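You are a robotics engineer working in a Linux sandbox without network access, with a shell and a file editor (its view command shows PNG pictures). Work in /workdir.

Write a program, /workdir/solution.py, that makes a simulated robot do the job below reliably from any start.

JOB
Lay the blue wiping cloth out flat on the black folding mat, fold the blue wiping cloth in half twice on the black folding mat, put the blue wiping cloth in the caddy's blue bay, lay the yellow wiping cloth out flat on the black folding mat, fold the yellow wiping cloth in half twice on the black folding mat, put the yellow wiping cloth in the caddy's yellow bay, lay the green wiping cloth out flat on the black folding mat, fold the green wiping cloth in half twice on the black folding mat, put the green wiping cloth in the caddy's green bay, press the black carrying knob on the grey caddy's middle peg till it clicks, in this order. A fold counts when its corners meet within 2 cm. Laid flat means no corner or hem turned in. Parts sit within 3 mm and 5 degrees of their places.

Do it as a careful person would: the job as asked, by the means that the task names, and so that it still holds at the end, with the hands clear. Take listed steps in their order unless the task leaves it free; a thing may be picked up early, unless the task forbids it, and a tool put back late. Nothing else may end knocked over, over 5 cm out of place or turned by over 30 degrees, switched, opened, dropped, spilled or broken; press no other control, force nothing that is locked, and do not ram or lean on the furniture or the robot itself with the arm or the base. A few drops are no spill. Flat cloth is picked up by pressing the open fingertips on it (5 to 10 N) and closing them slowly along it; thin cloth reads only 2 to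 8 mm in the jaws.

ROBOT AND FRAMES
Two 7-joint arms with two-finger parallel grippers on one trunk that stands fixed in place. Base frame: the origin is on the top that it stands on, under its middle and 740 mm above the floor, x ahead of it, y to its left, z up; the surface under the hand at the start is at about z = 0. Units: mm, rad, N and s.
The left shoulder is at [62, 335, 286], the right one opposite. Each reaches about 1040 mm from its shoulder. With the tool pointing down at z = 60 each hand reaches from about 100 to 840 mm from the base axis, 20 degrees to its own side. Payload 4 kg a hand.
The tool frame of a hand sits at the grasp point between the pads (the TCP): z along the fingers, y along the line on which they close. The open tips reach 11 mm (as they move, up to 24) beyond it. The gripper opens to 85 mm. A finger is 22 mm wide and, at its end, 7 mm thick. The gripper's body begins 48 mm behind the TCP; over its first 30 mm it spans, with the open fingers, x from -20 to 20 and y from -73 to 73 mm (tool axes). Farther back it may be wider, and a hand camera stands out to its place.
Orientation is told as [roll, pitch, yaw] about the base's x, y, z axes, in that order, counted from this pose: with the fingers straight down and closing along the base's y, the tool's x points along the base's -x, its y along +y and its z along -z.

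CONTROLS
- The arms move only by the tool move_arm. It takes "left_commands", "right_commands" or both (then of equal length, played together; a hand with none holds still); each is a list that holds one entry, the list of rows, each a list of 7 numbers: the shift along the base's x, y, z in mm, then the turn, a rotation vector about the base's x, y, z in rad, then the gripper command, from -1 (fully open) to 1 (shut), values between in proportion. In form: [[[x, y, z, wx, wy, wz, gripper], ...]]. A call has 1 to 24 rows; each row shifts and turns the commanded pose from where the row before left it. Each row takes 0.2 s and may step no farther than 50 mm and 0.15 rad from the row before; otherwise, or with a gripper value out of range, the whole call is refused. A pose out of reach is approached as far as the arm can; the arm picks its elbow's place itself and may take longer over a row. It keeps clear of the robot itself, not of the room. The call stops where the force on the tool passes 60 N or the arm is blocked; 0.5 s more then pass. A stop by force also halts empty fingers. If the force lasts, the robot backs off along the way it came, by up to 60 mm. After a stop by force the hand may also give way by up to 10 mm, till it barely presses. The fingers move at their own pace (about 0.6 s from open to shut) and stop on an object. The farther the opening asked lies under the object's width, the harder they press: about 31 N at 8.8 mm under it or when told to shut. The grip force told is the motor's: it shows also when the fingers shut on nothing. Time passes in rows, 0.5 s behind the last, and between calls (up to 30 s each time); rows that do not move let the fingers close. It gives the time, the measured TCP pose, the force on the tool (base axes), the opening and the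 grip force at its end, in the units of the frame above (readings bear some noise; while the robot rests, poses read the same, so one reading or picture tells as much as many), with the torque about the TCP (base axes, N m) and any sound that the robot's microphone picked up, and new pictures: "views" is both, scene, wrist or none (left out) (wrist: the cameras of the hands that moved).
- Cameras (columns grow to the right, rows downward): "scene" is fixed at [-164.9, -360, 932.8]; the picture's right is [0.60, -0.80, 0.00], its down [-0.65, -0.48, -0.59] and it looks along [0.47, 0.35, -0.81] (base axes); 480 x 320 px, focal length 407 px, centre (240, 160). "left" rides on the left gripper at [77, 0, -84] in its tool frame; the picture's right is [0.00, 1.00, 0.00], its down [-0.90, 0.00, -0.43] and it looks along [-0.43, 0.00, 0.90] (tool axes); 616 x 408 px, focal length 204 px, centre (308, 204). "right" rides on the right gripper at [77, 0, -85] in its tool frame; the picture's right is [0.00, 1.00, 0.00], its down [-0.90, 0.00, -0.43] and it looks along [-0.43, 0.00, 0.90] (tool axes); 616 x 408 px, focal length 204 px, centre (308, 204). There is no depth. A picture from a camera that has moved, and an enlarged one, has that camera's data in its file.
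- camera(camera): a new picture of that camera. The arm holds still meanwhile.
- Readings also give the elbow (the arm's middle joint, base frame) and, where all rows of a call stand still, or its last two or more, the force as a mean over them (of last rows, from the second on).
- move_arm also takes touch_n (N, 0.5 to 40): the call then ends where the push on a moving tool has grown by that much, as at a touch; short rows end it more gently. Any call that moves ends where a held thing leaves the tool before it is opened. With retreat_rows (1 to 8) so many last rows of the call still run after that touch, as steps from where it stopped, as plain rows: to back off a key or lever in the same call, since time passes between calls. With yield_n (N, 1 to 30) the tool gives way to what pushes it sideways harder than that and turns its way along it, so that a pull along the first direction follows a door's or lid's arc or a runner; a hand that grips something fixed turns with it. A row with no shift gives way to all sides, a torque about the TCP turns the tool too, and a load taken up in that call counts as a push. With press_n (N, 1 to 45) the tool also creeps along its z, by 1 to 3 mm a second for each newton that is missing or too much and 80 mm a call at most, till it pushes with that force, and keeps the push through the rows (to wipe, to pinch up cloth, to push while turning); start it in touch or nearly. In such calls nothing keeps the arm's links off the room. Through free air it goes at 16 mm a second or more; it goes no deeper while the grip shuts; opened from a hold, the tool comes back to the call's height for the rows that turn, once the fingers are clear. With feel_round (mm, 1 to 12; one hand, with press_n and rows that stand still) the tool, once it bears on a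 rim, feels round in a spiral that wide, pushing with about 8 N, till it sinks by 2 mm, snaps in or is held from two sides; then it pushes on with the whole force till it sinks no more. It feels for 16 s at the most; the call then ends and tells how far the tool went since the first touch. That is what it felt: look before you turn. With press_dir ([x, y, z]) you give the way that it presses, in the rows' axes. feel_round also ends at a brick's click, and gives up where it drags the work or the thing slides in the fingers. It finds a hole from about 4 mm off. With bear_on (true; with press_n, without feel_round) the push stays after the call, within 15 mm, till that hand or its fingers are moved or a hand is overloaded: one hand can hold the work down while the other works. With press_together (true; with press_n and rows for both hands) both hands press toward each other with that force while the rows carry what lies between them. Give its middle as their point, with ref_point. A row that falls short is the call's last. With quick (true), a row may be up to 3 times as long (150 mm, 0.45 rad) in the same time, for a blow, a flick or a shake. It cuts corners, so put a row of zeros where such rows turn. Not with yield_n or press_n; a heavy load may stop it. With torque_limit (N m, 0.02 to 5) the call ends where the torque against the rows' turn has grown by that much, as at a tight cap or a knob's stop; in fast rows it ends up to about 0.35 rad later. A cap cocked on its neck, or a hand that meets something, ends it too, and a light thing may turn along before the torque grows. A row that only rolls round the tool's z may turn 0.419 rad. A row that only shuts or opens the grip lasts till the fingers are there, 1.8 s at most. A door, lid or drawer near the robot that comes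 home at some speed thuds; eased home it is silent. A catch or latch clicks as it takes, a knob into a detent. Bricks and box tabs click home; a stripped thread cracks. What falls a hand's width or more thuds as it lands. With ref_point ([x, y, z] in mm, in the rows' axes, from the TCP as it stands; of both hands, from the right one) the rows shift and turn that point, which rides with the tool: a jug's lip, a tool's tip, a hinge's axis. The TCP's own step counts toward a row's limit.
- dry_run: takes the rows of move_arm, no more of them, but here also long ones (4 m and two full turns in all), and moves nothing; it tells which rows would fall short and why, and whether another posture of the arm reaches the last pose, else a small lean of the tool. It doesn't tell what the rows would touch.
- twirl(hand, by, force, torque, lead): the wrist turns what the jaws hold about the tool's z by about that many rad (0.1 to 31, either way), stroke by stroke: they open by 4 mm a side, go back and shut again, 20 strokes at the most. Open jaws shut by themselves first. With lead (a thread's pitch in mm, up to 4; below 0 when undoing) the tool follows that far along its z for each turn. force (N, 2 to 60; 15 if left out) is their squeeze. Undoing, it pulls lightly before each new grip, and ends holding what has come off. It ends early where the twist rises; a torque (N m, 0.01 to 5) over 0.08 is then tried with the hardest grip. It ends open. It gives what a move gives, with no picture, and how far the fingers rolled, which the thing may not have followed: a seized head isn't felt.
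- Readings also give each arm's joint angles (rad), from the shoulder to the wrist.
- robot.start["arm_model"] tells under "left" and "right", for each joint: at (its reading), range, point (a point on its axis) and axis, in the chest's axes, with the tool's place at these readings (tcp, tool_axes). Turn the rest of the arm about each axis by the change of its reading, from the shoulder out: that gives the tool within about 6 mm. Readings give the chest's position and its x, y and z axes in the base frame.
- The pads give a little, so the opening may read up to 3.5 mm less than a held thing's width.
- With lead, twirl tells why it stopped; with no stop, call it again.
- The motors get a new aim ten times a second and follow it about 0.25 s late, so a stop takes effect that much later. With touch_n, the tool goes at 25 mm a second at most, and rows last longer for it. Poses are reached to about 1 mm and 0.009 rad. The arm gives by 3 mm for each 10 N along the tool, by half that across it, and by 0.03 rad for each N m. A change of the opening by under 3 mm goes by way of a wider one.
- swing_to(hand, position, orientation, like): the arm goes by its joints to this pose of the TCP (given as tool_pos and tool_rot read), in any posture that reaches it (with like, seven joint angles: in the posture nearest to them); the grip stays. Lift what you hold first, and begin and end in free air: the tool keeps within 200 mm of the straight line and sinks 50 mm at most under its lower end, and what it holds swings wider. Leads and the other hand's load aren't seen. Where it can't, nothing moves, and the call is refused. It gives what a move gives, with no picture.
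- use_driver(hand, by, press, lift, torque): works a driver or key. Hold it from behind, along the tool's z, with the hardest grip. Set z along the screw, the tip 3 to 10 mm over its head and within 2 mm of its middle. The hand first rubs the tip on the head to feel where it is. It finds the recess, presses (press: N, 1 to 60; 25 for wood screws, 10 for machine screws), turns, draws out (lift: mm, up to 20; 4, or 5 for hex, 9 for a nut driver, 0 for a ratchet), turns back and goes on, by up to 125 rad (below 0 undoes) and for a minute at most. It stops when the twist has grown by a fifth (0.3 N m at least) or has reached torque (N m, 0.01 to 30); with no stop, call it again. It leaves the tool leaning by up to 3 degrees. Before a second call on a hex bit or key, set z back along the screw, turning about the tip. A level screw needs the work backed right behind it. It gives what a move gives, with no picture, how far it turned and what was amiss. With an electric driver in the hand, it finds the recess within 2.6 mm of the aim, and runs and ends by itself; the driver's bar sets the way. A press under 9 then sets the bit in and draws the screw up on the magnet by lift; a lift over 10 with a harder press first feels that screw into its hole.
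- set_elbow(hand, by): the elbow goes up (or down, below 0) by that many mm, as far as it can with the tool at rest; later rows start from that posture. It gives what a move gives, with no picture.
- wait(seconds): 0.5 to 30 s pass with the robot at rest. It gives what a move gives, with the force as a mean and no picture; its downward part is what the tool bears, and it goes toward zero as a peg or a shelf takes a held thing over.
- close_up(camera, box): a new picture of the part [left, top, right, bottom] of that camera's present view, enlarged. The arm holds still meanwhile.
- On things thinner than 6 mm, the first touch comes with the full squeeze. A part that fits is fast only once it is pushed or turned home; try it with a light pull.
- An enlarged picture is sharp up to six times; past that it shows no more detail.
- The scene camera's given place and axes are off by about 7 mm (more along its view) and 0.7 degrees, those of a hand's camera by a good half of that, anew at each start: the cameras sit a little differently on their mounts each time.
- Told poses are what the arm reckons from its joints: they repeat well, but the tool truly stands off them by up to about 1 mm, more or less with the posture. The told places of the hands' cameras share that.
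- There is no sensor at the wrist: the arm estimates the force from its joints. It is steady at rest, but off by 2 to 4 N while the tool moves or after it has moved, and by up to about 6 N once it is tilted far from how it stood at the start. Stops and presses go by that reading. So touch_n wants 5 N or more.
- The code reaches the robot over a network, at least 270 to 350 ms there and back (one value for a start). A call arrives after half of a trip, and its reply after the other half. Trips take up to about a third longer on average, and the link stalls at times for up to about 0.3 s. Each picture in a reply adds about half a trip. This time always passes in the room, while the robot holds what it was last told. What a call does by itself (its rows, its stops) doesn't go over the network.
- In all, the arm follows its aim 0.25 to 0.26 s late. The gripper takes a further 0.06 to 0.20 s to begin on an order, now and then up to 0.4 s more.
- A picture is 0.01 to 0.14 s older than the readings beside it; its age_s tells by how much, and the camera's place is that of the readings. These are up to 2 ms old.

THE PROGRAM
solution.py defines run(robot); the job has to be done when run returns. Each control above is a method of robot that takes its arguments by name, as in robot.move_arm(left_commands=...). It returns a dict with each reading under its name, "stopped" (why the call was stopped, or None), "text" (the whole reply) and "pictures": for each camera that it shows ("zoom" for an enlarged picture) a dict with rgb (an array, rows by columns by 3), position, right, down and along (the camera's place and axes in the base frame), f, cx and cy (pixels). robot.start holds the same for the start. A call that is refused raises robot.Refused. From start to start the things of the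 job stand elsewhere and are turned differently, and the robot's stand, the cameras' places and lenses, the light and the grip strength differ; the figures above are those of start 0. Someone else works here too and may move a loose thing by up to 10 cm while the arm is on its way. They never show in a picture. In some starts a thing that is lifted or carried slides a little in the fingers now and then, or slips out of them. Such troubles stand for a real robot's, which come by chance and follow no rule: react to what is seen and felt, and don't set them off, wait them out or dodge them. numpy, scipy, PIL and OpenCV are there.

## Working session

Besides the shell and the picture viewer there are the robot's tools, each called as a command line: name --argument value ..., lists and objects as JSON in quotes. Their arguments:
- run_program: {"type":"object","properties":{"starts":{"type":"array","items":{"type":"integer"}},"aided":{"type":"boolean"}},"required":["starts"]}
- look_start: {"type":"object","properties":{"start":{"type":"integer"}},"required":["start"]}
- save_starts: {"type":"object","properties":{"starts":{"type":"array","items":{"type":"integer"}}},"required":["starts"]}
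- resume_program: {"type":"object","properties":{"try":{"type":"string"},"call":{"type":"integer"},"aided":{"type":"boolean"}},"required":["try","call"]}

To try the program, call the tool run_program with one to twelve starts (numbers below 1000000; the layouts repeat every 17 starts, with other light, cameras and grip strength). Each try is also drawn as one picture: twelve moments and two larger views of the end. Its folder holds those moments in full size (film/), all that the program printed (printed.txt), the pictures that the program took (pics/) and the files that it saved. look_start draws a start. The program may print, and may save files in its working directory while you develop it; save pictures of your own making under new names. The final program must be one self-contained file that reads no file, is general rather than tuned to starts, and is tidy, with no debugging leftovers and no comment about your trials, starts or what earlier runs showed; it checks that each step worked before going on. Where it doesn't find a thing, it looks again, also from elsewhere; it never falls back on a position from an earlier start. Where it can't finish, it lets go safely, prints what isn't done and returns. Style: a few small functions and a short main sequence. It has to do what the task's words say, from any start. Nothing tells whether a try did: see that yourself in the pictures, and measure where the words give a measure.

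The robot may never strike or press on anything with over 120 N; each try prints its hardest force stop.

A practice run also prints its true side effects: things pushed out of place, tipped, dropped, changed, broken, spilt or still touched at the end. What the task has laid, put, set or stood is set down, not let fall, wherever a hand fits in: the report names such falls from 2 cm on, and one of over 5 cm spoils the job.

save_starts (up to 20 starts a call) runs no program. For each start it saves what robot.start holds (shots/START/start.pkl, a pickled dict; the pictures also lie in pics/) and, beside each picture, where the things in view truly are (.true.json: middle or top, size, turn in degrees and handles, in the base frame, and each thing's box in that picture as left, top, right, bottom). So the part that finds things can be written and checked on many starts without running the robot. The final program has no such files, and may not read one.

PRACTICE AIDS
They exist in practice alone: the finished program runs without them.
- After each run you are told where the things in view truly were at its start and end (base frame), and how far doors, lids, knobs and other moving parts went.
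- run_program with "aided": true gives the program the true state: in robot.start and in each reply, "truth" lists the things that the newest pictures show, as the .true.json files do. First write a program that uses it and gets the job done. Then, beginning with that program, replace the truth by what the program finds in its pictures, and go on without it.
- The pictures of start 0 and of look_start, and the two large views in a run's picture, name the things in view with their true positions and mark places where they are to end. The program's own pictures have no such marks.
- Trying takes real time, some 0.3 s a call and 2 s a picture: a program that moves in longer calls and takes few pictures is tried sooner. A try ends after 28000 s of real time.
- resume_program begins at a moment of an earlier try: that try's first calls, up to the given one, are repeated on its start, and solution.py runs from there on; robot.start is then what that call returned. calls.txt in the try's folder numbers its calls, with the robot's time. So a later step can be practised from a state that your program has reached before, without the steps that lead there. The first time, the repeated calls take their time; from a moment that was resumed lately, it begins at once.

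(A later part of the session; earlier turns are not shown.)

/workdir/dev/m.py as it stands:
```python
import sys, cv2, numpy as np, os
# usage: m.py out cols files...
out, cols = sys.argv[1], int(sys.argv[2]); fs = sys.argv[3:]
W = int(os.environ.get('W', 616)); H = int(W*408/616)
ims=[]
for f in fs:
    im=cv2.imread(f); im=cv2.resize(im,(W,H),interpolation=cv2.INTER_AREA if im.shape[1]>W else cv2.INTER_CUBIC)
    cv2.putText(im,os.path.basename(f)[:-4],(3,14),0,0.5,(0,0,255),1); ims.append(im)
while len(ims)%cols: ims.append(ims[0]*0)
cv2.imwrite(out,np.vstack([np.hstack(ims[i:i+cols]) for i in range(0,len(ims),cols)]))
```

```bash
cd /workdir && cat src/d_cloth.py && cat dev/res.py dev/x.sh dev/y.sh
```

```text
# ---------------------------------------------------------------- handling cloth

def hover(hands, spots, gap, lean=np.zeros(2)):
    """Brings each hand over its spot (place, yaw); the left turns first and then comes in from its side."""
    for hand in HANDS:
        if hand not in spots or (hand == "left" and len(spots) == 2):
            park(hands, hand)
    for hand in sorted(spots, reverse=True):
        place, yaw = spots[hand]
        if hand == "left" and len(spots) == 2:
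            hands.travel(hand, np.array([place[0], max(place[1], spots["right"][0][1] + 260)]), 150, yaw, gap, -lean)
            hands.move({hand: [hands.to(hand, place, 90)]})
        else:
            hands.travel(hand, place, 90, yaw, gap, lean)


def closing_yaw(hand, place, way):
    """The handier of the two yaws at which the fingers close along that way."""
    return min(bearing(across(way)), bearing(-across(way)), key=lambda yaw: abs(wrist_turn(hand, place, yaw) - 2.8))


def knead(hands, which, gaps, z=4.0, drift=np.zeros(2)):
    """Presses the fingertips on what lies under them and takes them slowly through these gaps."""
    steps = [hands.aim[which[0]][6]] * 2
    for gap in gaps + 2 * gaps[-1:]:
        steps += [*np.linspace(steps[-1], gap, round(abs(gap - steps[-1]) / 7) + 1)[1:], gap]
    heights = z - np.maximum(shortening(np.array(steps)) - min(steps[0], 2), 0)
    hands.move({hand: [hands.to(hand, z=heights[0] + up) for up in (20, 0)] for hand in which}, step=35, least=2)
    hands.move({hand: [hands.to(hand, hands.place(hand) + gap * drift + row % 2 * 1.5 * heading(hands.aim[hand][3]),
                                heights[row], gap=gap) for row, gap in enumerate(steps)] for hand in which}, press_n=7)


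def pinch(hands, which, z=4.0):
    knead(hands, which, [0], z)
    dbg('PINCHED', [hands.opening(h) for h in which], [hands.reading[h + '_finger_force'] for h in which])  #D
    if not hands.holding(which):
        raise Failed("the fingers did not get the cloth")


def carry(hands, paths, step):
    if not hands.move(paths, step=step) or not hands.holding(paths):
        dbg('LOST', [hands.opening(h) for h in paths], [hands.reading[h + '_finger_force'] for h in paths])  #D
        raise Failed("a hand lost its hold or was stopped on the way")


def drape(hands, ends, way, course):
    """Lowers what hangs from the hands while drawing it that way, through points (distance to the end, height)."""
    paths = {hand: [hands.to(hand, end - way * back, z) for back, z in course] for hand, end in ends.items()}
    carry(hands, {hand: path[:1] for hand, path in paths.items()}, 22)
    tr('up')  #D
    carry(hands, {hand: path[1:] for hand, path in paths.items()}, 20)


def let_go(hands, which, gap=44):
    """Opens the fingers and takes them up."""
    hands.move({hand: [hands.to(hand, z=hands.aim[hand][2] + up, gap=gap) for up in (2, 30, 100)] for hand in which},
               least=3)


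def set_down(hands):
    """After a step went wrong: lowers whatever is still held and lets go of it."""
    busy = [hand for hand in HANDS if hands.aim[hand][6] < 1]
    high = [hand for hand in busy if hands.aim[hand][2] > 25]
    if any(hands.holding([hand]) for hand in high):
        hands.move({hand: [hands.to(hand, z=min(70, hands.aim[hand][2]))] for hand in high}, step=30)
        hands.move({hand: [hands.to(hand, z=20)] for hand in high}, step=5, touch_n=8)
    if busy:
        let_go(hands, busy)


# ---------------------------------------------------------------- laying out flat

def clearance(poses):
    """The room between two upright hands, each given as (x, y, yaw)."""
    discs = np.array([[0, 0, 55], [0, 52, 18], [0, -52, 18], [-82, 0, 22]])
    a, b = (pose[:2] + discs[:, :2] @ [heading(pose[2]), across(heading(pose[2]))] for pose in poses)
    return (length(a[:, None] - b) - discs[:, 2:] - discs[:, 2]).min()


def plan_lift(bench, grips, way):
    """For an edge in each hand: the cost and the courses that bring the hands side by side, ready to draw that way."""
    spots = {hand: grip[0] for hand, grip in grips.items()}
    chord, middle = spots["left"] - spots["right"], (spots["left"] + spots["right"]) / 2
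    turn = np.arctan2(chord[0], chord[1])
    if abs(turn) > 1.85 or any(length(spots[hand] - SHOULDER[hand][:2]) > 700 for hand in HANDS):
        return None
    parts = np.linspace(0, 1, 5)
    middles = np.linspace(middle, bench.work - 60 * way, 5)
    halves = heading(bearing(chord) + parts * turn).T * length(chord) / 2
    options = {hand: [] for hand in HANDS}
    for hand, skew, flip in itertools.product(HANDS, (0, 0.3, -0.3, 0.6, -0.6), (0, np.pi)):
        edge, places = bearing(grips[hand][1]), middles + SIGN[hand] * halves
        untwist = (bearing(across(way)) - edge - turn + np.pi) % (2 * np.pi) - np.pi
        yaws = wrist_yaw(hand, spots[hand], edge + skew + flip) + parts * (turn + np.clip(untwist, -1, 1))
        visited = np.r_[places, [places[-1] - 180 * way, places[-1] + 160 * way]] - SHOULDER[hand][:2]
        wrist = SIGN[hand] * (np.r_[yaws, yaws[-1], yaws[-1]] - bearing(visited.T))
        lean = within_reach(hand, np.r_[spots[hand], 0, 0, 0, 0, 0])[4:6]
        tilt = abs(cross(heading(yaws[0]), lean))
        if abs(wrist - np.pi).max() < np.pi - 0.3 and tilt < 0.12 and length(lean) < 0.4:
            options[hand].append((abs(skew) + 6 * tilt + 0.05 * abs(wrist[0] - 2.2), np.c_[places, yaws]))
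    pairs = sorted(itertools.product(*options.values()), key=lambda pair: pair[0][0] + pair[1][0])
    for (cost_left, left), (cost_right, right) in pairs:
        if min(map(clearance, zip(left, right))) > 14:
            return cost_left + cost_right + 0.3 * abs(turn), way, {"left": left, "right": right}
    return None


def likely_hems(cloth):
    """Stretches of the outline, as (promise, first point, last point), that may be one hem of the cloth."""
    count = len(cloth.ring)
    for first, last in itertools.permutations(cloth.corners, 2):
        distance, arc = length(first.point - last.point), (last.index - first.index) % count
        full = np.interp(distance, (152, 215, 236), (0, 0.45, 1))
        fits = 0.03 if distance > SIDE + 12 else 0.2 + 1.8 * min(1, distance / arc) ** 14 * full
        if 140 < arc < 0.55 * count:
            yield (first.trust + 0.05) * (last.trust + 0.05) * fits, first.index + 21, first.index + arc - 21
    for corner, arc in itertools.product(cloth.corners, (150, -150, 175, -175, 200, -200)):
        straight = length(cloth.ring[(corner.index + arc) % count] - corner.point) / abs(arc)
        promise = (corner.trust + 0.05) * 0.35 * min(straight, 1) ** 6 * np.sqrt(abs(arc) / 200)
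        yield promise, *sorted((corner.index + 21 * np.sign(arc), corner.index + arc))


def choose_lift(bench, cloth, held_last, chance):
    """The most promising lift that the hands can do, as (way, courses, length between the hands if it shows)."""
    best, least = None, 0.015 if cloth.spread < 0.42 and len(held_last) != 1 else 0.0005
    for promise, first, last in sorted(likely_hems(cloth), reverse=True):
        grips = cloth.grip(first), cloth.grip(last)
        promise *= (1, 0.6, 0.05 if cloth.spread < 0.85 else 0.3)[sum(any(length(place - old) < 55 for old in held_last) for place, _ in grips)]
        if promise < least or min(abs(place - bench.caddy).max() for place, _ in grips) < 205:
            continue
        for order, way in ((grips, -X), (grips[::-1], X)):
            lift = plan_lift(bench, dict(zip(HANDS, order)), way)
            worth = lift and promise * np.exp(-0.4 * lift[0]) * chance.uniform(0.7, 1)
            if lift and worth > least:
                span = length(grips[0][0] - grips[1][0])
                best, least = (way, lift[2], span if span > max(190, 0.95 * (last - first)) else None), worth
                note = promise, lift[0], grips[0][0], grips[1][0], span, last - first  #D
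    if best: dbg('PAIR', *note)  #D
    return best


def shake(hands):
    swings = (50, -50, 50, -50, 50, -50, 50, -50, -50, 50, 50, 0, 0, 0, 0, 0)
    carry(hands, {hand: [hands.to(hand, hands.place(hand) + swing * X) for swing in swings] for hand in HANDS}, 125)


def lift_and_lay(hands, bench, way, courses, span):
    """Lifts the cloth by two points of an edge, lays it out and tells where it let go.

    The lower hem lands beside the mat, whose edge then catches and opens whatever is tucked under."""
    hover(hands, {hand: (course[0, :2], course[0, 2]) for hand, course in courses.items()}, 44)
    pinch(hands, HANDS)
    carry(hands, {hand: [hands.to(hand, pose[:2], z, pose[2]) for pose, z in zip(course, (110, 200, 250, 275, 285))]
                  for hand, course in courses.items()}, 35)
    if span is None:
        hands.move({hand: [hands.to(hand, bench.work - 60 * way + SIGN[hand] * 135 * Y)] for hand in HANDS},
                   step=4, touch_n=5)
        span = length(hands.place("left") - hands.place("right")) - 6
    dbg('SPAN', span, way); tr('up')  #D
    if span > 260 and hands.holding(["right"]):
        let_go(hands, ["left"])
        park(hands, "left")
        return trail(hands, bench)
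    if V['shake']:  #D
        shake(hands)
    landing = (bench.mat.centre - bench.work) @ way - bench.mat.size[0] / 2 - 50
    for course in ([(landing, 245), (landing, 200)],
                   [(landing + 65, 150), (landing + 135, 90), (landing + 185, 52), (65, 35), (100, V['endz'])]):
        carry(hands, {hand: [hands.to(hand, bench.work + ahead * way + SIGN[hand] * span / 2 * Y, z)
                             for ahead, z in course] for hand in HANDS}, 22)
    let_go(hands, HANDS)
    return [hands.place(hand) for hand in HANDS]


def trail(hands, bench):
    """Lets the cloth hang from the right hand and draws it out slantwise over the mat."""
    way = unit(Y - X)
    end, place = bench.work + 135 * way, hands.place("right")
    turn = np.clip(wrist_turn("right", place, hands.aim["right"][3]), 1.2, 5)
    carry(hands, {"right": [hands.to("right", z=max(200, hands.aim["right"][2])),
                            hands.to("right", end - 310 * way, 350, 0.5 - turn)]}, 35)
    drape(hands, {"right": end}, way, [(313, 308), (263, 284), (110, 199), (33, 101), (0, 8)])
    let_go(hands, ["right"])
    return [end]


def draw_onto_mat(hands, bench, cloth, chance):
    """Takes the cloth by one corner; slides it onto the mat, or lays it anew if it is there already."""
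    toward = np.zeros(2) if bench.mat.holds(cloth.centre, -20) else unit(bench.work - cloth.centre)

    def promise(choice):
        place, way = cloth.grip(choice[1])
        lean = within_reach("right", np.r_[place, 0, 0, 0, 0, 0])[4:6]
        awkward = 6 * abs(cross(way, lean)) + length(lean) + 3 * (abs(place - bench.caddy).max() < 205)
        return choice[0] + (place - cloth.centre) @ toward / 150 - awkward + chance.uniform(0, 0.3)

    choices = [(corner.trust, corner.index + side) for corner in cloth.corners for side in (21, -21)]
    place, way = cloth.grip(max(choices + [(0.1, index) for index in range(0, len(cloth.ring), 30)], key=promise)[1])
    hover(hands, {"right": (place, closing_yaw("right", place, across(way)))}, 44)
    pinch(hands, ["right"], 3)
    if not toward.any():
        return trail(hands, bench)
    end = bench.work + 105 * toward
    yaw = np.clip(hands.aim["right"][3], -5, -0.3)
    carry(hands, {"right": [hands.to("right", place + 20 * toward, V['low']), hands.to("right", end - 20 * toward, V['low'], yaw),
                            hands.to("right", end, 12, yaw)]}, 25)
    let_go(hands, ["right"])
    return [end]


def smooth(hands, bench, corners, goals):
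    """Presses on the tips of two opposite corners with the shut fingers and strokes them to their places."""
    def on_mat(corner):
        places = corner.front + np.arange(11, 120)[:, None] * corner.inward
        return places[bench.mat.holds(places, -3).argmax()]

    pairs = dict(zip(HANDS, sorted(zip(corners, goals), key=lambda pair: -pair[1][1])))
    hover(hands, {hand: (on_mat(corner), SIGN[hand] * QUARTER) for hand, (corner, _) in pairs.items()}, 0)
    hands.move({hand: [hands.to(hand, z=25), hands.to(hand, z=5)] for hand in HANDS}, step=35, least=2)
    hands.move({hand: [hands.to(hand), hands.to(hand, hands.place(hand) + goal - corner.ideal - corner.inward)]
                for hand, (corner, goal) in pairs.items()}, step=8, least=3, press_n=6)
    hands.move({hand: [hands.to(hand, z=110)] for hand in HANDS})


def open_flap(hands, bench, corner, on_top):
    """Opens a corner that is turned in, and presses its crease flat.

    A flap on top is swept out by one finger while the other pins the cloth. A small one underneath is scooped up,
    and stays behind when the fingers open again."""
    fold, inward, depth = corner.front, corner.inward, np.clip(corner.missing, 14, 30)
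    hand = "left" if fold[1] > bench.work[1] + 60 else "right"
    yaw = closing_yaw(hand, fold, inward)
    if on_top:
        hover(hands, {hand: (fold + (depth + 20) * inward, yaw)}, 0, -0.05 * inward)
        knead(hands, [hand], [min(2 * depth + 28, 80)], drift=-inward / 2)
    else:
        hover(hands, {hand: (fold + inward, yaw)}, 32)
        knead(hands, [hand], [8, 36])
    hands.move({hand: [hands.to(hand, z=30)] + [hands.to(hand, fold, z, gap=0) for z in (30, 30, 9, 2, 2, 60)]},
               least=2)


class Square:
    """A cloth that lies nearly open: its corners, matched to their places on the mat."""

    def __init__(self, bench, cloth, corners):
        self.goals = bench.work + SIDE / 2 * np.array([[1, 1], [-1, 1], [-1, -1], [1, -1]]) @ bench.mat.axes
        self.corners = min((corners[k:] + corners[:k] for k in range(4)),
                           key=lambda order: length([corner.ideal for corner in order] - self.goals).sum())
        self.points = points = np.array([corner.ideal for corner in self.corners])
        self.dent = cloth.dent(corners)
        sides, diagonals = length(points - np.roll(points, 1, 0)), length(points[:2] - points[2:])
        self.misses = length(points - self.goals).reshape(2, 2).sum(0) - diagonals
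        self.placed = (sides.min() > SIDE - 9 and diagonals.min() > 1.414 * SIDE - 10 and abs(cloth.box.angle) < 0.15
                       and bench.mat.holds(cloth.ring, -4).all() and all(corner.sharp for corner in corners))
        self.flat = self.placed and cloth.spread > 0.96 and self.dent[0] < 6
        dbg('SQUARE', sum(c.sharp for c in corners), sides, diagonals, length(points - self.goals), cloth.spread, cloth.creases[:, 2].max(), 'dent', self.dent[0], [c.feat for c in self.corners])  #D

    def untucked(self, cloth, held):
        """Whether nothing seems to lie underneath, where pressing would crease it, after a lay by these points."""
        def clean(hem, slack):
            corners = [self.corners[slot] for slot in hem]
            return (length(corners[0].ideal - corners[1].ideal) > SIDE - slack
                    and all(corner.sharp or cloth.shows_flap(corner) for corner in corners))

        order = np.argsort(length(self.points - np.mean(held, axis=0)))
        return cloth.spread > 0.88 and clean(order[2:], 11) and (clean(order[:2], 16) or length(held[0] - held[-1]) > 187)


def touch_up(hands, bench, cloth, square, done, chance):
    """Does the next thing that a nearly open cloth needs, if any is left; done lists what it has had so far."""
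    blunt = [slot for slot, corner in enumerate(square.corners) if not corner.sharp]
    for slot in blunt:
        corner, had = square.corners[slot], [deed for deed, slots in done if slot in slots]
        shows = cloth.shows_flap(corner)
        if had[-1:] == ["smoothed"] or (not had and shows and corner.missing > 12):
            cures = ["swept", "scooped"] if shows or chance.random() < 0.2 else ["scooped", "swept"]
            cure = next((cure for cure in cures if cure not in had), None)
            if not cure or (cure == "scooped" and corner.missing > 13):
                return False
            done.append((cure, [slot]))
            dbg('ACT', 'top' if cure == 'swept' else 'under', slot, int(corner.missing), int(shows))  #D
            open_flap(hands, bench, corner, cure == "swept")
            return True
    if len(done) > 11 or [deed for deed, _ in done[-3:]] == 3 * ["smoothed"]:
        return False
    first = max((0, 1), key=lambda k: square.misses[k] + 25 * (k in blunt or k + 2 in blunt)
                - 200 * (done[-1:] == [("smoothed", [k, k + 2])]))
    done.append(("smoothed", [first, first + 2]))
    dbg('ACT smooth', first)  #D
    smooth(hands, bench, square.corners[first::2], square.goals[first::2])
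    return True


def lay_flat(hands, bench, colour, chance):
    """Works on the cloth till it lies flat and square on the mat, and returns its corners."""
    done, held, doubts = [], [], 0
    for _ in range(V['rounds']):
        tag(colour + '_see', colour)  #D
        cloth = bench.see_cloth(colour)
        corners = cloth.square()
        tr('see'); vary_lay(); tag('')  #D
        square = corners and Square(bench, cloth, corners)
        if square and square.flat:
            return square.points
        try:
            ready = square and (done or not held or square.untucked(cloth, held) or doubts > 1 and cloth.spread > 0.88)
            doubts = 0 if ready else doubts + (cloth.spread > 0.88)
            if ready and touch_up(hands, bench, cloth, square, done, chance):
                continue
            lift = bench.mat.holds(cloth.centre, 10) and choose_lift(bench, cloth, [] if done else held, chance)
            dbg('ACT', *(('lift', V['endz'], V['shake']) if lift else ('draw', V['low'])))  #D
            done = []
            held = lift_and_lay(hands, bench, *lift) if lift else draw_onto_mat(hands, bench, cloth, chance)
        except (Failed, hands.robot.Refused) as trouble:
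            dbg('FAILED', trouble)  #D
            set_down(hands)
    raise Failed(f"the {colour} cloth would not lie flat")

def resume(robot):
    """hands and bench from the truth, for resumed experiments"""
    g=Hands(robot)
    for h in HANDS:
        r=g.reading; g.aim[h][3]=bearing(g.place(h)-SHOULDER[h][:2])+SIGN[h]*(np.pi-r[h+'_joint angles'][6]); g.aim[h][6]=0 if r[h+'_finger_force']>3 else r[h+'_opening']; g.aim[h]=g.measured(h)
    robot.camera(camera='scene')
    b=Bench.__new__(Bench); b.hands=g; m=np.array(true('black fold')['top'][:2])
    b.mat=Box(m+np.array([[166,150],[-166,150],[-166,-150],[166,-150.]])); b.work=m+np.clip([360,-85]-m,-12,[25,10]); b.caddy=np.array([m[0],248.])
    b.bays=dict(blue=np.array([-82.5,-82.5]),yellow=np.array([-82.5,82.5]),green=np.array([82.5,-82.5]))
    b.axes=np.eye(2)
    for h,e in V.get('cal',{}).items(): g.camera_error[h]=np.array(e,float)
    vary_lay(); vary_fold()
    return g,b
def closeup(g,p,t,h='right',rad=50):
    g.travel(h,np.array(p[:2],float)+heading(g.aim[h][3])*25,75,g.aim[h][3],85); tag(t); g.picture(h,np.r_[p[:2],5],rad); tag('')
def own(): return np.array(true(_ST['name'])['own_corners'])[:,:2]
def scene(g,p,t='z',r=45):
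    c=g.robot.camera(camera='scene')['pictures']['scene'] if 'sc' not in V else V['sc']; V['sc']=c
    d=np.array(p,float)-c['position']; u=240+c['f']*(d@c['right'])/(d@c['along']); v=160+c['f']*(d@c['down'])/(d@c['along'])
    tag(t); g.robot.close_up(camera='scene',box=[int(u-r*1.2),int(v-r),int(u+r*1.2),int(v+r)]); tag('')
def shot(hands,h='left'):
    tag('z'); hands.robot.camera(camera=h); tag('')
#!/bin/bash
cd /workdir; cat dev/res.py dev/$1.py > /tmp/e.py; dev/build.sh /tmp/e.py
#!/bin/bash
cd /workdir; d=$(ls -d runs/[0-9]* | tail -1); grep -v '^#' $d/log.txt | sed '/EXC/,$d' | cut -c1-170; tail -2 $d/log.txt | cut -c1-150; rm -f v/a.png; W=${W:-360} python3 dev/m.py v/a.png ${1:-4} $(ls $d/c*.jpg | grep "_z\|bay\|${2:-zzz}"); date +%H:%M
```

```bash
cd /workdir && cat dev/proxy.py && cat dev/t10.py && python3 dev/t10.py 084
```

```text
# ---- dev logging
import pickle as _pk, time as _tm, re as _re, traceback as _tb
_LOG = open('log.txt', 'w'); _REC = []; _ST = dict(n=0, tag='', name='blue', truth={}, t=0)
def _f(v):
    if isinstance(v, (np.ndarray, list, tuple)) and len(v) and not isinstance(v[0], (str, dict)):
        try: return str(np.round(np.asarray(v, float), 2 if np.abs(v).max() < 8 else 0).tolist()).replace('.0,', ',').replace('.0]', ']').replace(' ', '')
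        except Exception: return str(v)
    return f'{v:.2f}' if isinstance(v, (float, np.floating)) else str(v)
def dbg(*a): print('  ', *map(_f, a), file=_LOG, flush=True)
def tag(t, name=None):
    _ST['tag'] = t
    if name: _ST['name'] = name
def true(name):
    return next((t for n, t in _ST['truth'].items() if n.startswith(name)), None)
def tr(label):
    t = true(_ST['name'])
    if t and 'own_corners' in t:
        c = np.array(t['own_corners']); sp = max(np.linalg.norm(a - b) for a in c[:, :2] for b in c[:, :2])
        dbg('TRUTH', _ST['name'], label, c, 'open', t['lies_open'], 'top', int(t['top_z']), 'spread', int(sp), 'c', t['centre'], 't', int(_ST['t']))
    elif t: dbg('TRUTH', label, {k: v for k, v in t.items() if k not in ('box', 'size', 'name')})
class _Proxy:
    def __init__(s, robot):
        s.r = robot; s.start = robot.start; s.Refused = robot.Refused; s.t0 = _tm.time()
        _ST['truth'].update({t['name']: t for t in robot.start.get('truth') or []})
    def __getattr__(s, name):
        def call(**kw):
            _ST['n'] += 1; n = _ST['n']
            try: r = getattr(s.r, name)(**kw)
            except s.r.Refused as e:
                print(f'#{n} {name} REFUSED', str(e)[:300], file=_LOG, flush=True); raise
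            _ST['truth'].update({t['name']: t for t in r.get('truth') or []}); _ST['t'] = r.get('t', _ST['t'])
            r2 = dict(r); r2['pictures'] = {}
            for c, pic in (r.get('pictures') or {}).items():
                cv2.imwrite(f"c{n:03d}_{_ST['tag']}.jpg", pic['rgb'][:, :, ::-1], [1, 95]); r2['pictures'][c] = {k: v for k, v in pic.items() if k != 'rgb'}
            _REC.append((n, _ST['tag'], r2))
            hs = [h for h in ('left', 'right') if h + '_commands' in kw or kw.get('hand') == h]
            line = f"#{n} [{_tm.time() - s.t0:.0f}] t={_ST['t']} {name[:5]} {_ST['tag']} " + ' '.join(
                f"{h[0]}={_f(r[h + '_tool_pos'])} y{r[h + '_tool_rot'][2]:.1f} F{_f([int(x) for x in r[h + '_contact_force']])} o={r[h + '_opening']}/{r[h + '_finger_force']} e{_f(r[h + '_elbow'][:2])}" for h in hs)
            print(line, file=_LOG)
            for l in r['text'].split('\n'):
                if l.strip() and not _re.match(r'(left|right)_|t:|chest|taken|.*joints allow|.*has an f|stops so far|hardest press|.*changed by as much', l): print('   TEXT', l[:260], file=_LOG)
            _LOG.flush()
            return r
        return call
_run = run
def run(robot):
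    global _RNG
    _RNG = np.random.default_rng(int(abs(sum(robot.start['left_tool_pos']) * 10 + sum(robot.start['right_tool_pos']) * 1000)))
    try: _run(_Proxy(robot))
    except TimeoutError: pass
    except Exception:
        dbg('EXC', _tb.format_exc()); print(_tb.format_exc()[-400:])
    finally: _pk.dump(_REC, open('log.pkl', 'wb'))
import glob,re,sys,numpy as np
def sp3(c): return np.linalg.norm(c[:,None]-c[None],axis=2).max()
def halves(c,top):
    d=c[top].mean(0)-c[~top].mean(0); return f'({d[0]:.0f},{d[1]:.0f})'
for d in sorted(glob.glob(f'runs/{sys.argv[1]}*')):
    k=0; out=''
    for l in open(d+'/log.txt'):
        if l[0]=='#': n=int(l.split()[0][1:])
        if 'ACT fold' in l: k=1; out=d.split('start')[1]+f' #{n}'; f=0
        if not k: continue
        w=l.split()
        if 'FOLDED' in l:
            f+=1
            if f==2: out+=f' {w[1]} {w[2]}'
        if w and w[0] in('GRIP','CLAMP'): out+=f' {w[0][0].lower()}{float(w[1]):.1f}'
        if 'TRUTH' in l: c=np.array(eval(w[3]),float)
        if 'TRUTH' in l and ' folded ' in l:
            D=np.sort(np.linalg.norm(c[:,None]-c[None],axis=2),1)
            if f==1: top=c[:,1]<c[:,1].mean()
            out+=f' {w[1][0]} f1={D[:,1].max():.0f}' if f==1 else f' #{n} f2={sp3(c):.0f}{halves(c,top)}'
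        if 'ACT stow' in l: out+=' | '+','.join(w[2:]); f=3
        if f==3 and 'PINCHED' in l: out+=' o'+w[1][1:4]
        if f==3 and 'TRUTH' in l and w[2] in('pinch','clamp','up','laid'): out+=f' {w[2][0]}={sp3(c):.0f}'
        if 'TRUTH' in l and ' bay ' in l: out+=f' BAY {w[9]}/{sp3(c):.0f} op{w[5]} z{w[7]}'
        if 'STOWED' in l: print(out,*w[1:4]); k=0
        if 'FAILED' in l: print(out,l.strip()[:50]); k=0
0 #110 b f1=9 g2.2 c2.2 [131,126] 0.96 #143 f2=15(-2,6) | E,14 o4.3 p=15 u=44 BAY 48/48 op0.25 z30 [127,145] 0.90 [4,13]
0 #207 y f1=8 g2.2 c2.2 [132,130] 0.97 #240 f2=13(-9,0) | E,8 o0.7 p=13 u=154 BAY 155/156 op0.23 z55 [154,148] 0.79 [9,10]
0 #291 g f1=7 g2.2 c2.2 [129,126] 0.96 #324 f2=12(-5,7) | E,14 o4] p=11 u=17 BAY 10/11 op0.26 z23 [128,129] 0.93 [0.99,2.21]
10 #127 b f1=28 g2.1 c2.1 [138,130] 0.86 #160 f2=18(-10,3) | E,8 o3.9 p=18 u=29 BAY 31/36 op0.26 z30 [128,140] 0.93 [2,9]
10 #224 y f1=92 FAILED a fold of the yellow cloth is uneven
10 #317 g f1=19 g2.1 c2.1 [128,126] 0.96 #349 f2=7(-0,-1) | E,20 o0.5 p=7 FAILED a move was stopped: stopped in row 1 (left 
11 #100 b f1=8 g2.0 c2.0 [132,129] 0.96 #133 f2=13(-4,-5) | W,21 g2.0 c3.2 c=15 u=38 BAY 32/39 op0.27 z31 [126,141] 0.95 [-3,-10]
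11 #271 FAILED a hand lost its hold or was stopped on the 
11 #340 g f1=13 g2.0 c2.0 [129,128] 0.96 #373 f2=9(-4,-2) | E,20 o3.2 p=8 u=28 BAY 18/26 op0.24 z27 [123,134] 0.92 [-3,9]
12 #299 y f1=92 FAILED a fold of the yellow cloth is uneven
14 #95 b f1=12 g2.0 c2.0 [128,129] 0.96 #128 f2=13(-1,-2) | O,21 o5.2 p=31 u=24 l=29 BAY 20/22 op0.25 z24 [130,134] 0.92 [-2.34,-6.58]
14 #178 y f1=9 g2.0 c2.4 [129,128] 0.96 #211 f2=15(2,-5) | O,21 o6] p=16 u=18 l=18 BAY 36/37 op0.23 z41 [150,124] 0.85 [-11,-4]
14 #276 g f1=16 g2.0 c2.0 [130,128] 0.96 #309 f2=13(-3,6) | E,8 o4] p=12 u=16 BAY 16/16 op0.26 z21 [127,132] 0.92 [-4.42,5.37]
2 #94 b f1=9 g2.1 c2.1 [131,129] 0.95 #127 f2=16(-4,-4) | E,14 o3.7 p=16 u=39 BAY 21/22 op0.24 z34 [125,140] 0.93 [0,10]
2 #387 g f1=8 g2.1 c2.1 [131,125] 0.96 #420 f2=16(-4,-10) | W,21 g2.1 c2.8 c=17 u=27 BAY 17/21 op0.27 z25 [129,133] 0.91 [-4.87,-4.22]
4 #161 b f1=19 g2.0 c2.0 [131,133] 0.96 #194 f2=25(-2,20) | E,8 o2.7 p=20 u=51 BAY 46/46 op0.21 z43 [120,143] 0.89 [2,12]
4 #263 y f1=11 g2.0 c2.0 [137,132] 0.95 #296 f2=19(-10,13) | E,8 o4.4 p=16 u=35 BAY 31/32 op0.25 z33 [127,139] 0.93 [-2.01,7.51]
5 #114 b f1=11 g2.0 c2.0 [128,127] 0.96 #147 f2=18(-1,16) | E,8 o4] p=16 u=26 BAY 21/21 op0.26 z27 [126,133] 0.95 [3.07,7.5]
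5 #224 y f1=7 g2.0 c2.0 [130,127] 0.97 #257 f2=12(-2,-2) | E,14 o2] p=12 FAILED a hand lost its hold or was stopped on the 
6 #70 b f1=6 g1.6 c2.0 [131,129] 0.96 #103 f2=24(2,2) | O,21 o2.4 p=33 u=36 l=41 BAY 34/36 op0.26 z27 [127,144] 0.89 [2.12,-7.85]
7 #64 b f1=8 g1.9 c1.9 [130,127] 0.97 #97 f2=13(-4,-6) | E,20 o0.8 p=13 u=132 FAILED a hand lost its hold or was stopped on the 
7 #241 y f1=6 g1.9 c1.9 [130,128] 0.97 #274 f2=11(-5,-4) | E,20 o1.9 p=10 u=49 BAY 10/25 op0.25 z31 [129,152] 0.95 [-2,14]
7 #322 g f1=10 g1.9 c1.9 [128,124] 0.96 #355 f2=10(-2,2) | E,14 o2.9 p=10 u=48 BAY 36/36 op0.25 z29 [128,135] 0.95 [3.02,7.5]
9 #71 b f1=8 g2.1 c2.1 [128,127] 0.97 #104 f2=8(-5,-2) | O,21 o3.8 p=23 u=24 l=29 BAY 23/24 op0.25 z22 [127,140] 0.88 [2.17,-6.73]
9 #164 y f1=8 g2.1 c2.1 [130,131] 0.95 #197 f2=18(0,13) | E,8 o3.8 p=17 u=32 BAY 33/34 op0.26 z33 [129,130] 0.94 [4.83,1.23]
9 #259 g f1=17 g2.1 c2.1 [131,127] 0.95 #292 f2=17(-6,9) | E,14 o2.8 p=16 u=32 BAY 18/18 op0.26 z25 [124,140] 0.95 [0,11]
```

```bash
cd /workdir; cat > dev/t13.py <<'E'
import glob,sys,numpy as np
for d in sorted(glob.glob(f'runs/{sys.argv[1]}*')):
    k=0
    for l in open(d+'/log.txt'):
        w=l.split()
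        if 'ACT fold' in l: k=1
        if k==1 and 'TRUTH' in l and w[2]=='up': u=np.array(eval(w[3]))
        if k==1 and 'TRUTH' in l and w[2]=='folded':
            c=np.array(eval(w[3])); o=np.argsort(c[:,1]); out=[]
            for p in (o[:2],o[2:]):
                p=sorted(p,key=lambda i:-u[i,0]); out+=[(c[p[1]]-c[p[0]]).round().astype(int).tolist(),'u',(u[p[1]]-u[p[0]]).round().astype(int).tolist(),'x',int(c[p[0],0])]
            print(d.split('start')[1],w[1][0],*out,'top',w[7]); k=0
E
python3 dev/t13.py 084 | tr -d ','
```

```text
0 b [-4 2 5] u [-11 -4 1] x 290 [0 0 9] u [-18 1 0] x 275 top 15
0 y [-4 -3 0] u [-4 -2 -2] x 285 [-7 -3 0] u [-2 -1 -3] x 286 top 16
0 g [-3 -2 0] u [-3 -2 4] x 286 [-6 -4 -1] u [-2 -3 1] x 281 top 17
10 b [2 16 23] u [-21 9 1] x 282 [-4 -1 -1] u [-1 -2 1] x 293 top 26
10 y [-6 -29 1] u [-11 -15 3] x 295 [-91 -15 -6] u [-80 -5 -47] x 392 top 27
10 g [2 11 15] u [-12 11 4] x 275 [-7 6 1] u [-9 5 -6] x 296 top 20
11 b [-7 4 0] u [-1 6 -2] x 294 [-2 2 0] u [-31 5 -3] x 277 top 18
11 g [0 6 12] u [-22 8 5] x 287 [-4 -1 0] u [-1 -2 0] x 279 top 15
12 y [1 -26 6] u [-30 -4 4] x 288 [-91 -13 -1] u [-98 10 -60] x 366 top 30
14 b [-3 10 0] u [-20 7 2] x 291 [-2 1 12] u [-11 2 3] x 278 top 19
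14 y [-8 -4 0] u [-5 -11 1] x 285 [-4 -5 1] u [-4 -6 -1] x 284 top 19
14 g [1 10 12] u [-14 8 9] x 293 [-3 7 0] u [-1 7 3] x 275 top 17
2 b [-7 6 0] u [-3 3 0] x 294 [-2 5 3] u [-2 3 1] x 271 top 16
2 g [1 0 8] u [-10 -1 3] x 290 [-4 -2 -1] u [-21 -4 2] x 276 top 16
4 b [2 -2 3] u [-2 -3 2] x 281 [-3 -12 14] u [-12 -12 -4] x 286 top 18
4 y [0 4 10] u [-6 2 0] x 289 [-2 3 1] u [-18 7 1] x 280 top 18
5 b [-3 -2 2] u [-15 -5 4] x 288 [-6 -6 7] u [-13 -7 1] x 287 top 21
5 y [-6 -3 1] u [-8 -3 -3] x 286 [-2 -4 0] u [-1 -3 2] x 283 top 16
6 b [-6 -2 0] u [-10 -4 -8] x 294 [-4 2 0] u [-6 4 3] x 276 top 16
7 b [5 3 2] u [0 1 1] x 281 [8 1 0] u [-1 2 2] x 275 top 16
7 y [-5 -2 3] u [-1 -4 -1] x 288 [-4 1 0] u [0 -1 2] x 279 top 17
7 g [-4 5 -1] u [0 4 1] x 285 [-1 -3 10] u [-27 -8 8] x 281 top 17
9 b [-6 3 4] u [-22 2 4] x 283 [-5 4 2] u [-8 14 3] x 289 top 17
9 y [6 5 0] u [0 7 3] x 278 [-2 -3 0] u [-2 -5 3] x 283 top 16
9 g [-15 3 8] u [-21 2 -7] x 287 [-5 5 0] u [-2 5 -2] x 293 top 20
```

```bash
cd /workdir && cat > dev/t14.py <<'E'
import glob,sys,numpy as np
for d in sorted(glob.glob(f'runs/{sys.argv[1]}*')):
    k=0
    for l in open(d+'/log.txt'):
        w=l.split()
        if 'ACT fold' in l: k=1
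        if k and 'TRUTH' in l: c=np.array(eval(w[3]),float)
        if k==1 and 'TRUTH' in l and w[2]=='up': u=c
        if k==1 and 'TRUTH' in l and w[2]=='folded':
            o=np.argsort(c[:,1]); r=sorted(o[:2],key=lambda i:-u[i,0]); le=sorted(o[2:],key=lambda i:-u[i,0]); order=[le[0],le[1],r[1],r[0]]; k=2
        if 'ACT stow' in l: k=3; out=[d.split('start')[1],*w[2:]]
        if k==3 and w[0] in('PINCHED','CLAMP','GRIP'): out+=[w[1]]
        if k==3 and 'TRUTH' in l and w[2] in('pinch','clamp','up','bay'):
            e=(c[order][1:]-c[order][0]).round().astype(int)
            out+=['|',w[2][0]]+[','.join(map(str,v)) for v in e]
            if w[2]=='bay':
                if len(sys.argv)<3 or out[1] in sys.argv[2]: print(*out)
                k=0
E
python3 dev/t14.py 084 EW
```

```text
0 E 14 [4.3] | p -1,5,2 -5,12,3 1,6,14 | u 2,20,-2 7,37,-5 -4,40,18 | b 2,23,1 2,48,0 0,37,1
0 E 8 [0.7] | p -4,1,0 -11,5,4 -11,-3,5 | u 63,-122,-14 75,-115,-22 2,16,12 | b 129,-77,10 139,-70,0 32,-9,-2
0 E 14 [4] | p -3,1,1 -8,8,2 -5,4,3 | u 3,2,-5 1,16,-1 3,16,5 | b 3,9,2 3,10,3 4,8,4
10 E 8 [3.9] | p -5,1,0 -13,5,0 -12,0,14 | u -4,2,-1 -1,6,2 -9,25,11 | b -4,17,0 3,19,0 -4,31,17
11 W 21 2.00 3.20 | c 1,6,0 -5,0,9 -8,-2,9 | u 4,11,0 -3,31,5 7,36,10 | b 5,20,0 6,32,20 7,32,22
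11 E 20 [3.2] | p -3,-1,0 -4,-2,1 -5,-1,6 | u 1,8,-2 -4,16,7 3,27,8 | b -3,7,0 -9,15,8 -4,18,18
14 E 8 [4] | p -2,7,0 -1,9,2 -6,9,5 | u 2,7,-6 6,10,-3 -3,15,3 | b -2,8,0 3,13,0 0,16,1
2 E 14 [3.7] | p -2,5,3 -8,1,9 -3,-4,15 | u -12,14,-1 -12,34,1 -16,34,12 | b -7,16,1 -8,13,2 -7,20,7
2 W 21 2.10 2.80 | c -1,2,0 13,-3,4 11,-7,8 | u -4,2,1 -2,11,20 -6,17,20 | b 15,9,5 13,-4,16 6,0,20
4 E 8 [2.7] | p -2,-4,3 -2,16,1 -3,11,3 | u 7,28,11 1,44,12 -6,50,6 | b 15,39,0 1,45,0 -5,46,0
4 E 8 [4.4] | p 1,3,4 -10,12,0 -8,10,2 | u -7,21,-5 -7,28,-5 -13,32,6 | b -3,21,0 -4,26,0 -8,30,6
5 E 8 [4] | p -5,-2,0 -4,14,1 -4,11,4 | u -6,14,2 -7,17,1 -3,25,6 | b -1,13,0 -3,21,0 -4,19,0
7 E 20 [1.9] | p -3,3,1 -7,3,0 -6,-6,3 | u 29,1,35 2,21,0 8,25,10 | b 9,6,13 2,6,24 7,1,20
7 E 14 [2.9] | p 0,-1,7 -3,1,10 -1,0,10 | u 6,25,10 23,25,-2 24,41,8 | b 2,16,8 10,33,4 17,32,3
9 E 8 [3.8] | p 1,0,1 2,7,5 -1,17,0 | u 8,3,-3 14,26,2 10,29,-8 | b 8,16,0 11,30,3 8,33,0
9 E 14 [2.8] | p -3,6,1 -8,14,0 -6,9,8 | u -5,-1,-4 -8,2,-2 -14,13,23 | b -9,9,1 -13,13,2 -11,11,6
```

```bash
cd /workdir && for s in 0 9 14 2; do grep -A40 'ACT stow' runs/084_start$s/log.txt | grep -B1 ' up ' | grep -v '^--' | cut -c1-150; done; grep -h TEXT runs/084_start1/log.txt | cut -c1-200 | sed 's/[0-9.]\+/N/g' | sort | uniq -c | sort -rn | head; grep -h 'was stopped' runs/084*/log.txt | sed 's/[0-9.]\+/N/g' | sort | uniq -c | cut -c1-220
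```

```text
#152 [772] t=420.8 move_  l=[279,214,144] y-3.1 F[-2,0,0] o=4.3/6.6 e[157,132]
   TRUTH blue up [[233,204,14],[229,244,32],[240,241,9],[235,224,12]] open 0.10 top 133 spread 40 c [280,232,73] t 420
#249 [1237] t=702.3 move_  l=[276,379,142] y3.1 F[-1,0,1] o=0.7/31.1 e[166,202]
   TRUTH yellow up [[345,308,5],[272,439,39],[270,423,27],[333,301,13]] open 0.18 top 126 spread 150 c [305,385,46] t 702
#333 [1636] t=943.8 move_  l=[445,215,143] y-3.1 F[-1,0,1] o=4.0/4.8 e[245,120]
   TRUTH green up [[390,229,12],[393,245,17],[391,245,11],[393,231,7]] open 0.07 top 134 spread 16 c [446,231,71] t 943
#113 [495] t=334.8 move_  l=[235,125,144] y0.8 F[0,0,1] o=3.8/21.2 e[129,288]
   TRUTH blue up [[246,137,142],[245,133,137],[245,133,141],[240,132,119]] open 0.17 top 152 spread 7 c [197,92,102] t 334
#206 [930] t=583.7 move_  l=[275,378,143] y-3.1 F[0,0,0] o=3.8/9.2 e[164,202]
   TRUTH yellow up [[228,402,5],[232,399,15],[218,373,13],[226,376,10]] open 0.09 top 132 spread 30 c [275,395,71] t 583
#301 [1407] t=862.6 move_  l=[443,213,144] y3.1 F[3,0,0] o=2.8/27.7 e[241,117]
   TRUTH green up [[390,233,9],[395,234,13],[381,247,36],[387,236,11]] open 0.09 top 134 spread 19 c [441,231,73] t 862
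#137 [594] t=384.4 move_  l=[185,124,144] y0.8 F[1,0,0] o=4.4/3.8 e[113,302]
   TRUTH blue up [[188,128,143],[188,126,136],[192,130,135],[191,130,119]] open 0.15 top 154 spread 5 c [159,99,92] t 384
#220 [1005] t=609.8 move_  l=[189,366,142] y-0.8 F[0,0,0] o=3.6/28.1 e[109,285]
   TRUTH yellow up [[200,355,145],[194,363,142],[196,361,129],[198,359,128]] open 0.15 top 157 spread 10 c [154,398,116] t 609
#318 [1479] t=885.5 move_  l=[392,214,143] y-3.1 F[0,0,0] o=4.0/9.2 e[209,114]
   TRUTH green up [[334,237,7],[332,230,13],[329,245,16],[338,240,10]] open 0.08 top 133 spread 15 c [387,229,70] t 885
#136 [618] t=395.2 move_  l=[226,212,143] y3.1 F[1,0,0] o=3.2/2.9 e[141,141]
   TRUTH blue up [[183,211,6],[167,245,18],[171,245,7],[171,225,5]] open 0.07 top 131 spread 37 c [225,232,66] t 395
#439 [1681] t=1148.2 move_  l=[393,212,143] y-3.1 F[1,-1,0] o=2.3/22.0 e[260,169]
   TRUTH green up [[442,232,25],[438,234,26],[440,243,45],[436,249,45]] open 0.12 top 151 spread 18 c [385,234,88] t 1148
     14    TEXT stopped in row N (right hand): the force on the tool passed its limit at N N (the readings are from after the stop); the commanded pose is now the measured one
      6    TEXT stopped in row N (right hand): the held thing left the tool; the commanded pose is now the measured one
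      1    TEXT stopped in row N (left hand): the held thing left the tool; the commanded pose is now the measured one
      5    FAILED a hand lost its hold or was stopped on the way
      8    FAILED a move was stopped: stopped in row N (left hand): the held thing left the tool; the commanded pose is now the measured one
      5    FAILED a move was stopped: stopped in row N (right hand): the force on the tool passed its limit at N N (the readings are from after the stop); the commanded pose is now the measured one
     13    FAILED a move was stopped: stopped in row N (right hand): the held thing left the tool; the commanded pose is now the measured one
```

```bash
cd /workdir && grep -h -B3 'FAILED a move was stopped.*left the tool' runs/084*/log.txt | grep '^#' | cut -c1-140 | head -14; grep -n -m3 -B4 'force on the tool passed' runs/084_start1/log.txt | cut -c1-170; cat runs/084_start1/calls.txt | head -3 | cut -c1-200
```

```text
#47 [202] t=146.4 move_  l=[446,-112,124] y-3.1 F[0,0,0] o=0.9/0.0 e[247,89] r=[264,-166,119] y-3.0 F[0,0,-1] o=1.5/43.0 e[159,-305]
#61 [243] t=181.0 move_  l=[367,1,208] y-1.6 F[0,-2,-6] o=1.5/40.5 e[175,201] r=[400,-141,236] y1.7 F[0,0,1] o=0.0/34.8 e[144,-260]
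#85 [344] t=230.9 move_  l=[362,8,231] y-2.0 F[1,-1,1] o=2.0/43.2 e[161,209] r=[347,-118,232] y1.7 F[0,0,2] o=0.0/24.6 e[115,-264]
#97 [402] t=258.4 move_  r=[369,-106,246] y-2.7 F[0,1,0] o=0.3/0.0 e[156,-293]
#120 [490] t=312.5 move_  l=[430,21,159] y-2.9 F[1,0,3] o=2.0/42.2 e[211,170] r=[386,-103,158] y1.3 F[0,0,0] o=0.0/34.8 e[204,-259]
#133 [540] t=338.3 move_  l=[374,1,249] y-1.8 F[0,-4,-14] o=2.0/42.2 e[112,128] r=[370,-135,278] y1.5 F[0,0,0] o=0.0/34.5 e[130,-301]
#145 [616] t=373.3 move_  r=[389,-76,230] y-0.6 F[-1,0,-12] o=0.0/42.3 e[183,-257]
#255 [1172] t=704.3 move_  r=[415,-300,64] y-1.2 F[0,-1,1] o=0.0/25.1 e[271,-350]
#357 [1641] t=996.1 move_  l=[349,-28,190] y3.1 F[-1,0,0] o=0.5/30.9 e[187,68]
#358 [1645] t=997.1 move_  l=[349,-29,190] y3.1 F[2,-1,0] o=0.0/25.4 e[188,68]
#32 [109] t=103.5 move_  l=[273,-24,75] y-2.0 F[-1,0,1] o=2.4/19.6 e[215,157] r=[352,-164,73] y2.9 F[0,0,0] o=0.0/16.3 e[204,-198]
#46 [146] t=139.2 move_  l=[400,15,82] y2.1 F[-1,0,0] o=0.0/11.9 e[264,182] r=[317,-166,79] y1.2 F[0,-1,-1] o=2.0/19.9 e[186,-216]
#32 [117] t=103.4 move_  l=[233,-139,54] y-1.8 F[0,0,0] o=2.0/25.3 e[163,64] r=[335,-223,54] y3.0 F[-1,0,0] o=0.0/20.9 e[224,-219]
#153 [819] t=441.3 move_  l=[460,-9,96] y1.9 F[0,-1,5] o=2.0/25.6 e[297,181] r=[446,-212,96] y1.7 F[0,0,0] o=0.0/15.4 e[259,-276]
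101-#72 [277] t=201.9 move_  l=[332,24,29] y-2.6 F[1,0,1] o=44.9/0.1 e[246,147] r=[264,-110,28] y1.6 F[0,0,0] o=44.4/0.1 e[205,-161]
102-#73 [288] t=205.0 move_  l=[332,22,30] y-2.6 F[0,-1,6] o=4.1/13.5 e[243,144] r=[265,-108,27] y1.6 F[0,1,7] o=2.7/4.5 e[203,-157]
103-   PINCHED [4.1,2.7] [14,4]
104-#74 [302] t=207.9 move_  l=[369,10,259] y-2.1 F[0,0,0] o=0.9/0.1 e[166,222] r=[328,-140,257] y1.6 F[0,0,0] o=0.0/34.6 e[98,-289]
105:   TEXT stopped in row 11 (right hand): the force on the tool passed its limit at 60 N (the readings are from after the stop); the commanded pose is now the measured 
106:   FAILED a move was stopped: stopped in row 11 (right hand): the force on the tool passed its limit at 60 N (the readings are from after the stop); the commanded pos
--
151-#105 [417] t=276.0 move_  l=[376,2,28] y-2.0 F[0,0,0] o=43.5/0.2 e[244,117] r=[314,-126,28] y1.9 F[0,0,0] o=44.0/0.0 e[264,-213]
152-#106 [427] t=279.1 move_  l=[377,1,28] y-2.0 F[-1,0,9] o=2.0/7.7 e[243,116] r=[316,-124,27] y1.9 F[0,2,6] o=2.0/42.5 e[265,-213]
153-   PINCHED [2,2] [8,42]
154-#107 [439] t=282.3 move_  l=[404,-8,287] y-1.7 F[0,-1,-4] o=2.0/8.1 e[170,189] r=[377,-148,267] y1.7 F[0,0,0] o=0.0/34.4 e[145,-310]
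155:   TEXT stopped in row 12 (right hand): the force on the tool passed its limit at 60 N (the readings are from after the stop); the commanded pose is now the measured 
1 4.3 s swing_to
2 8.9 s swing_to
3 10.8 s move_arm
```

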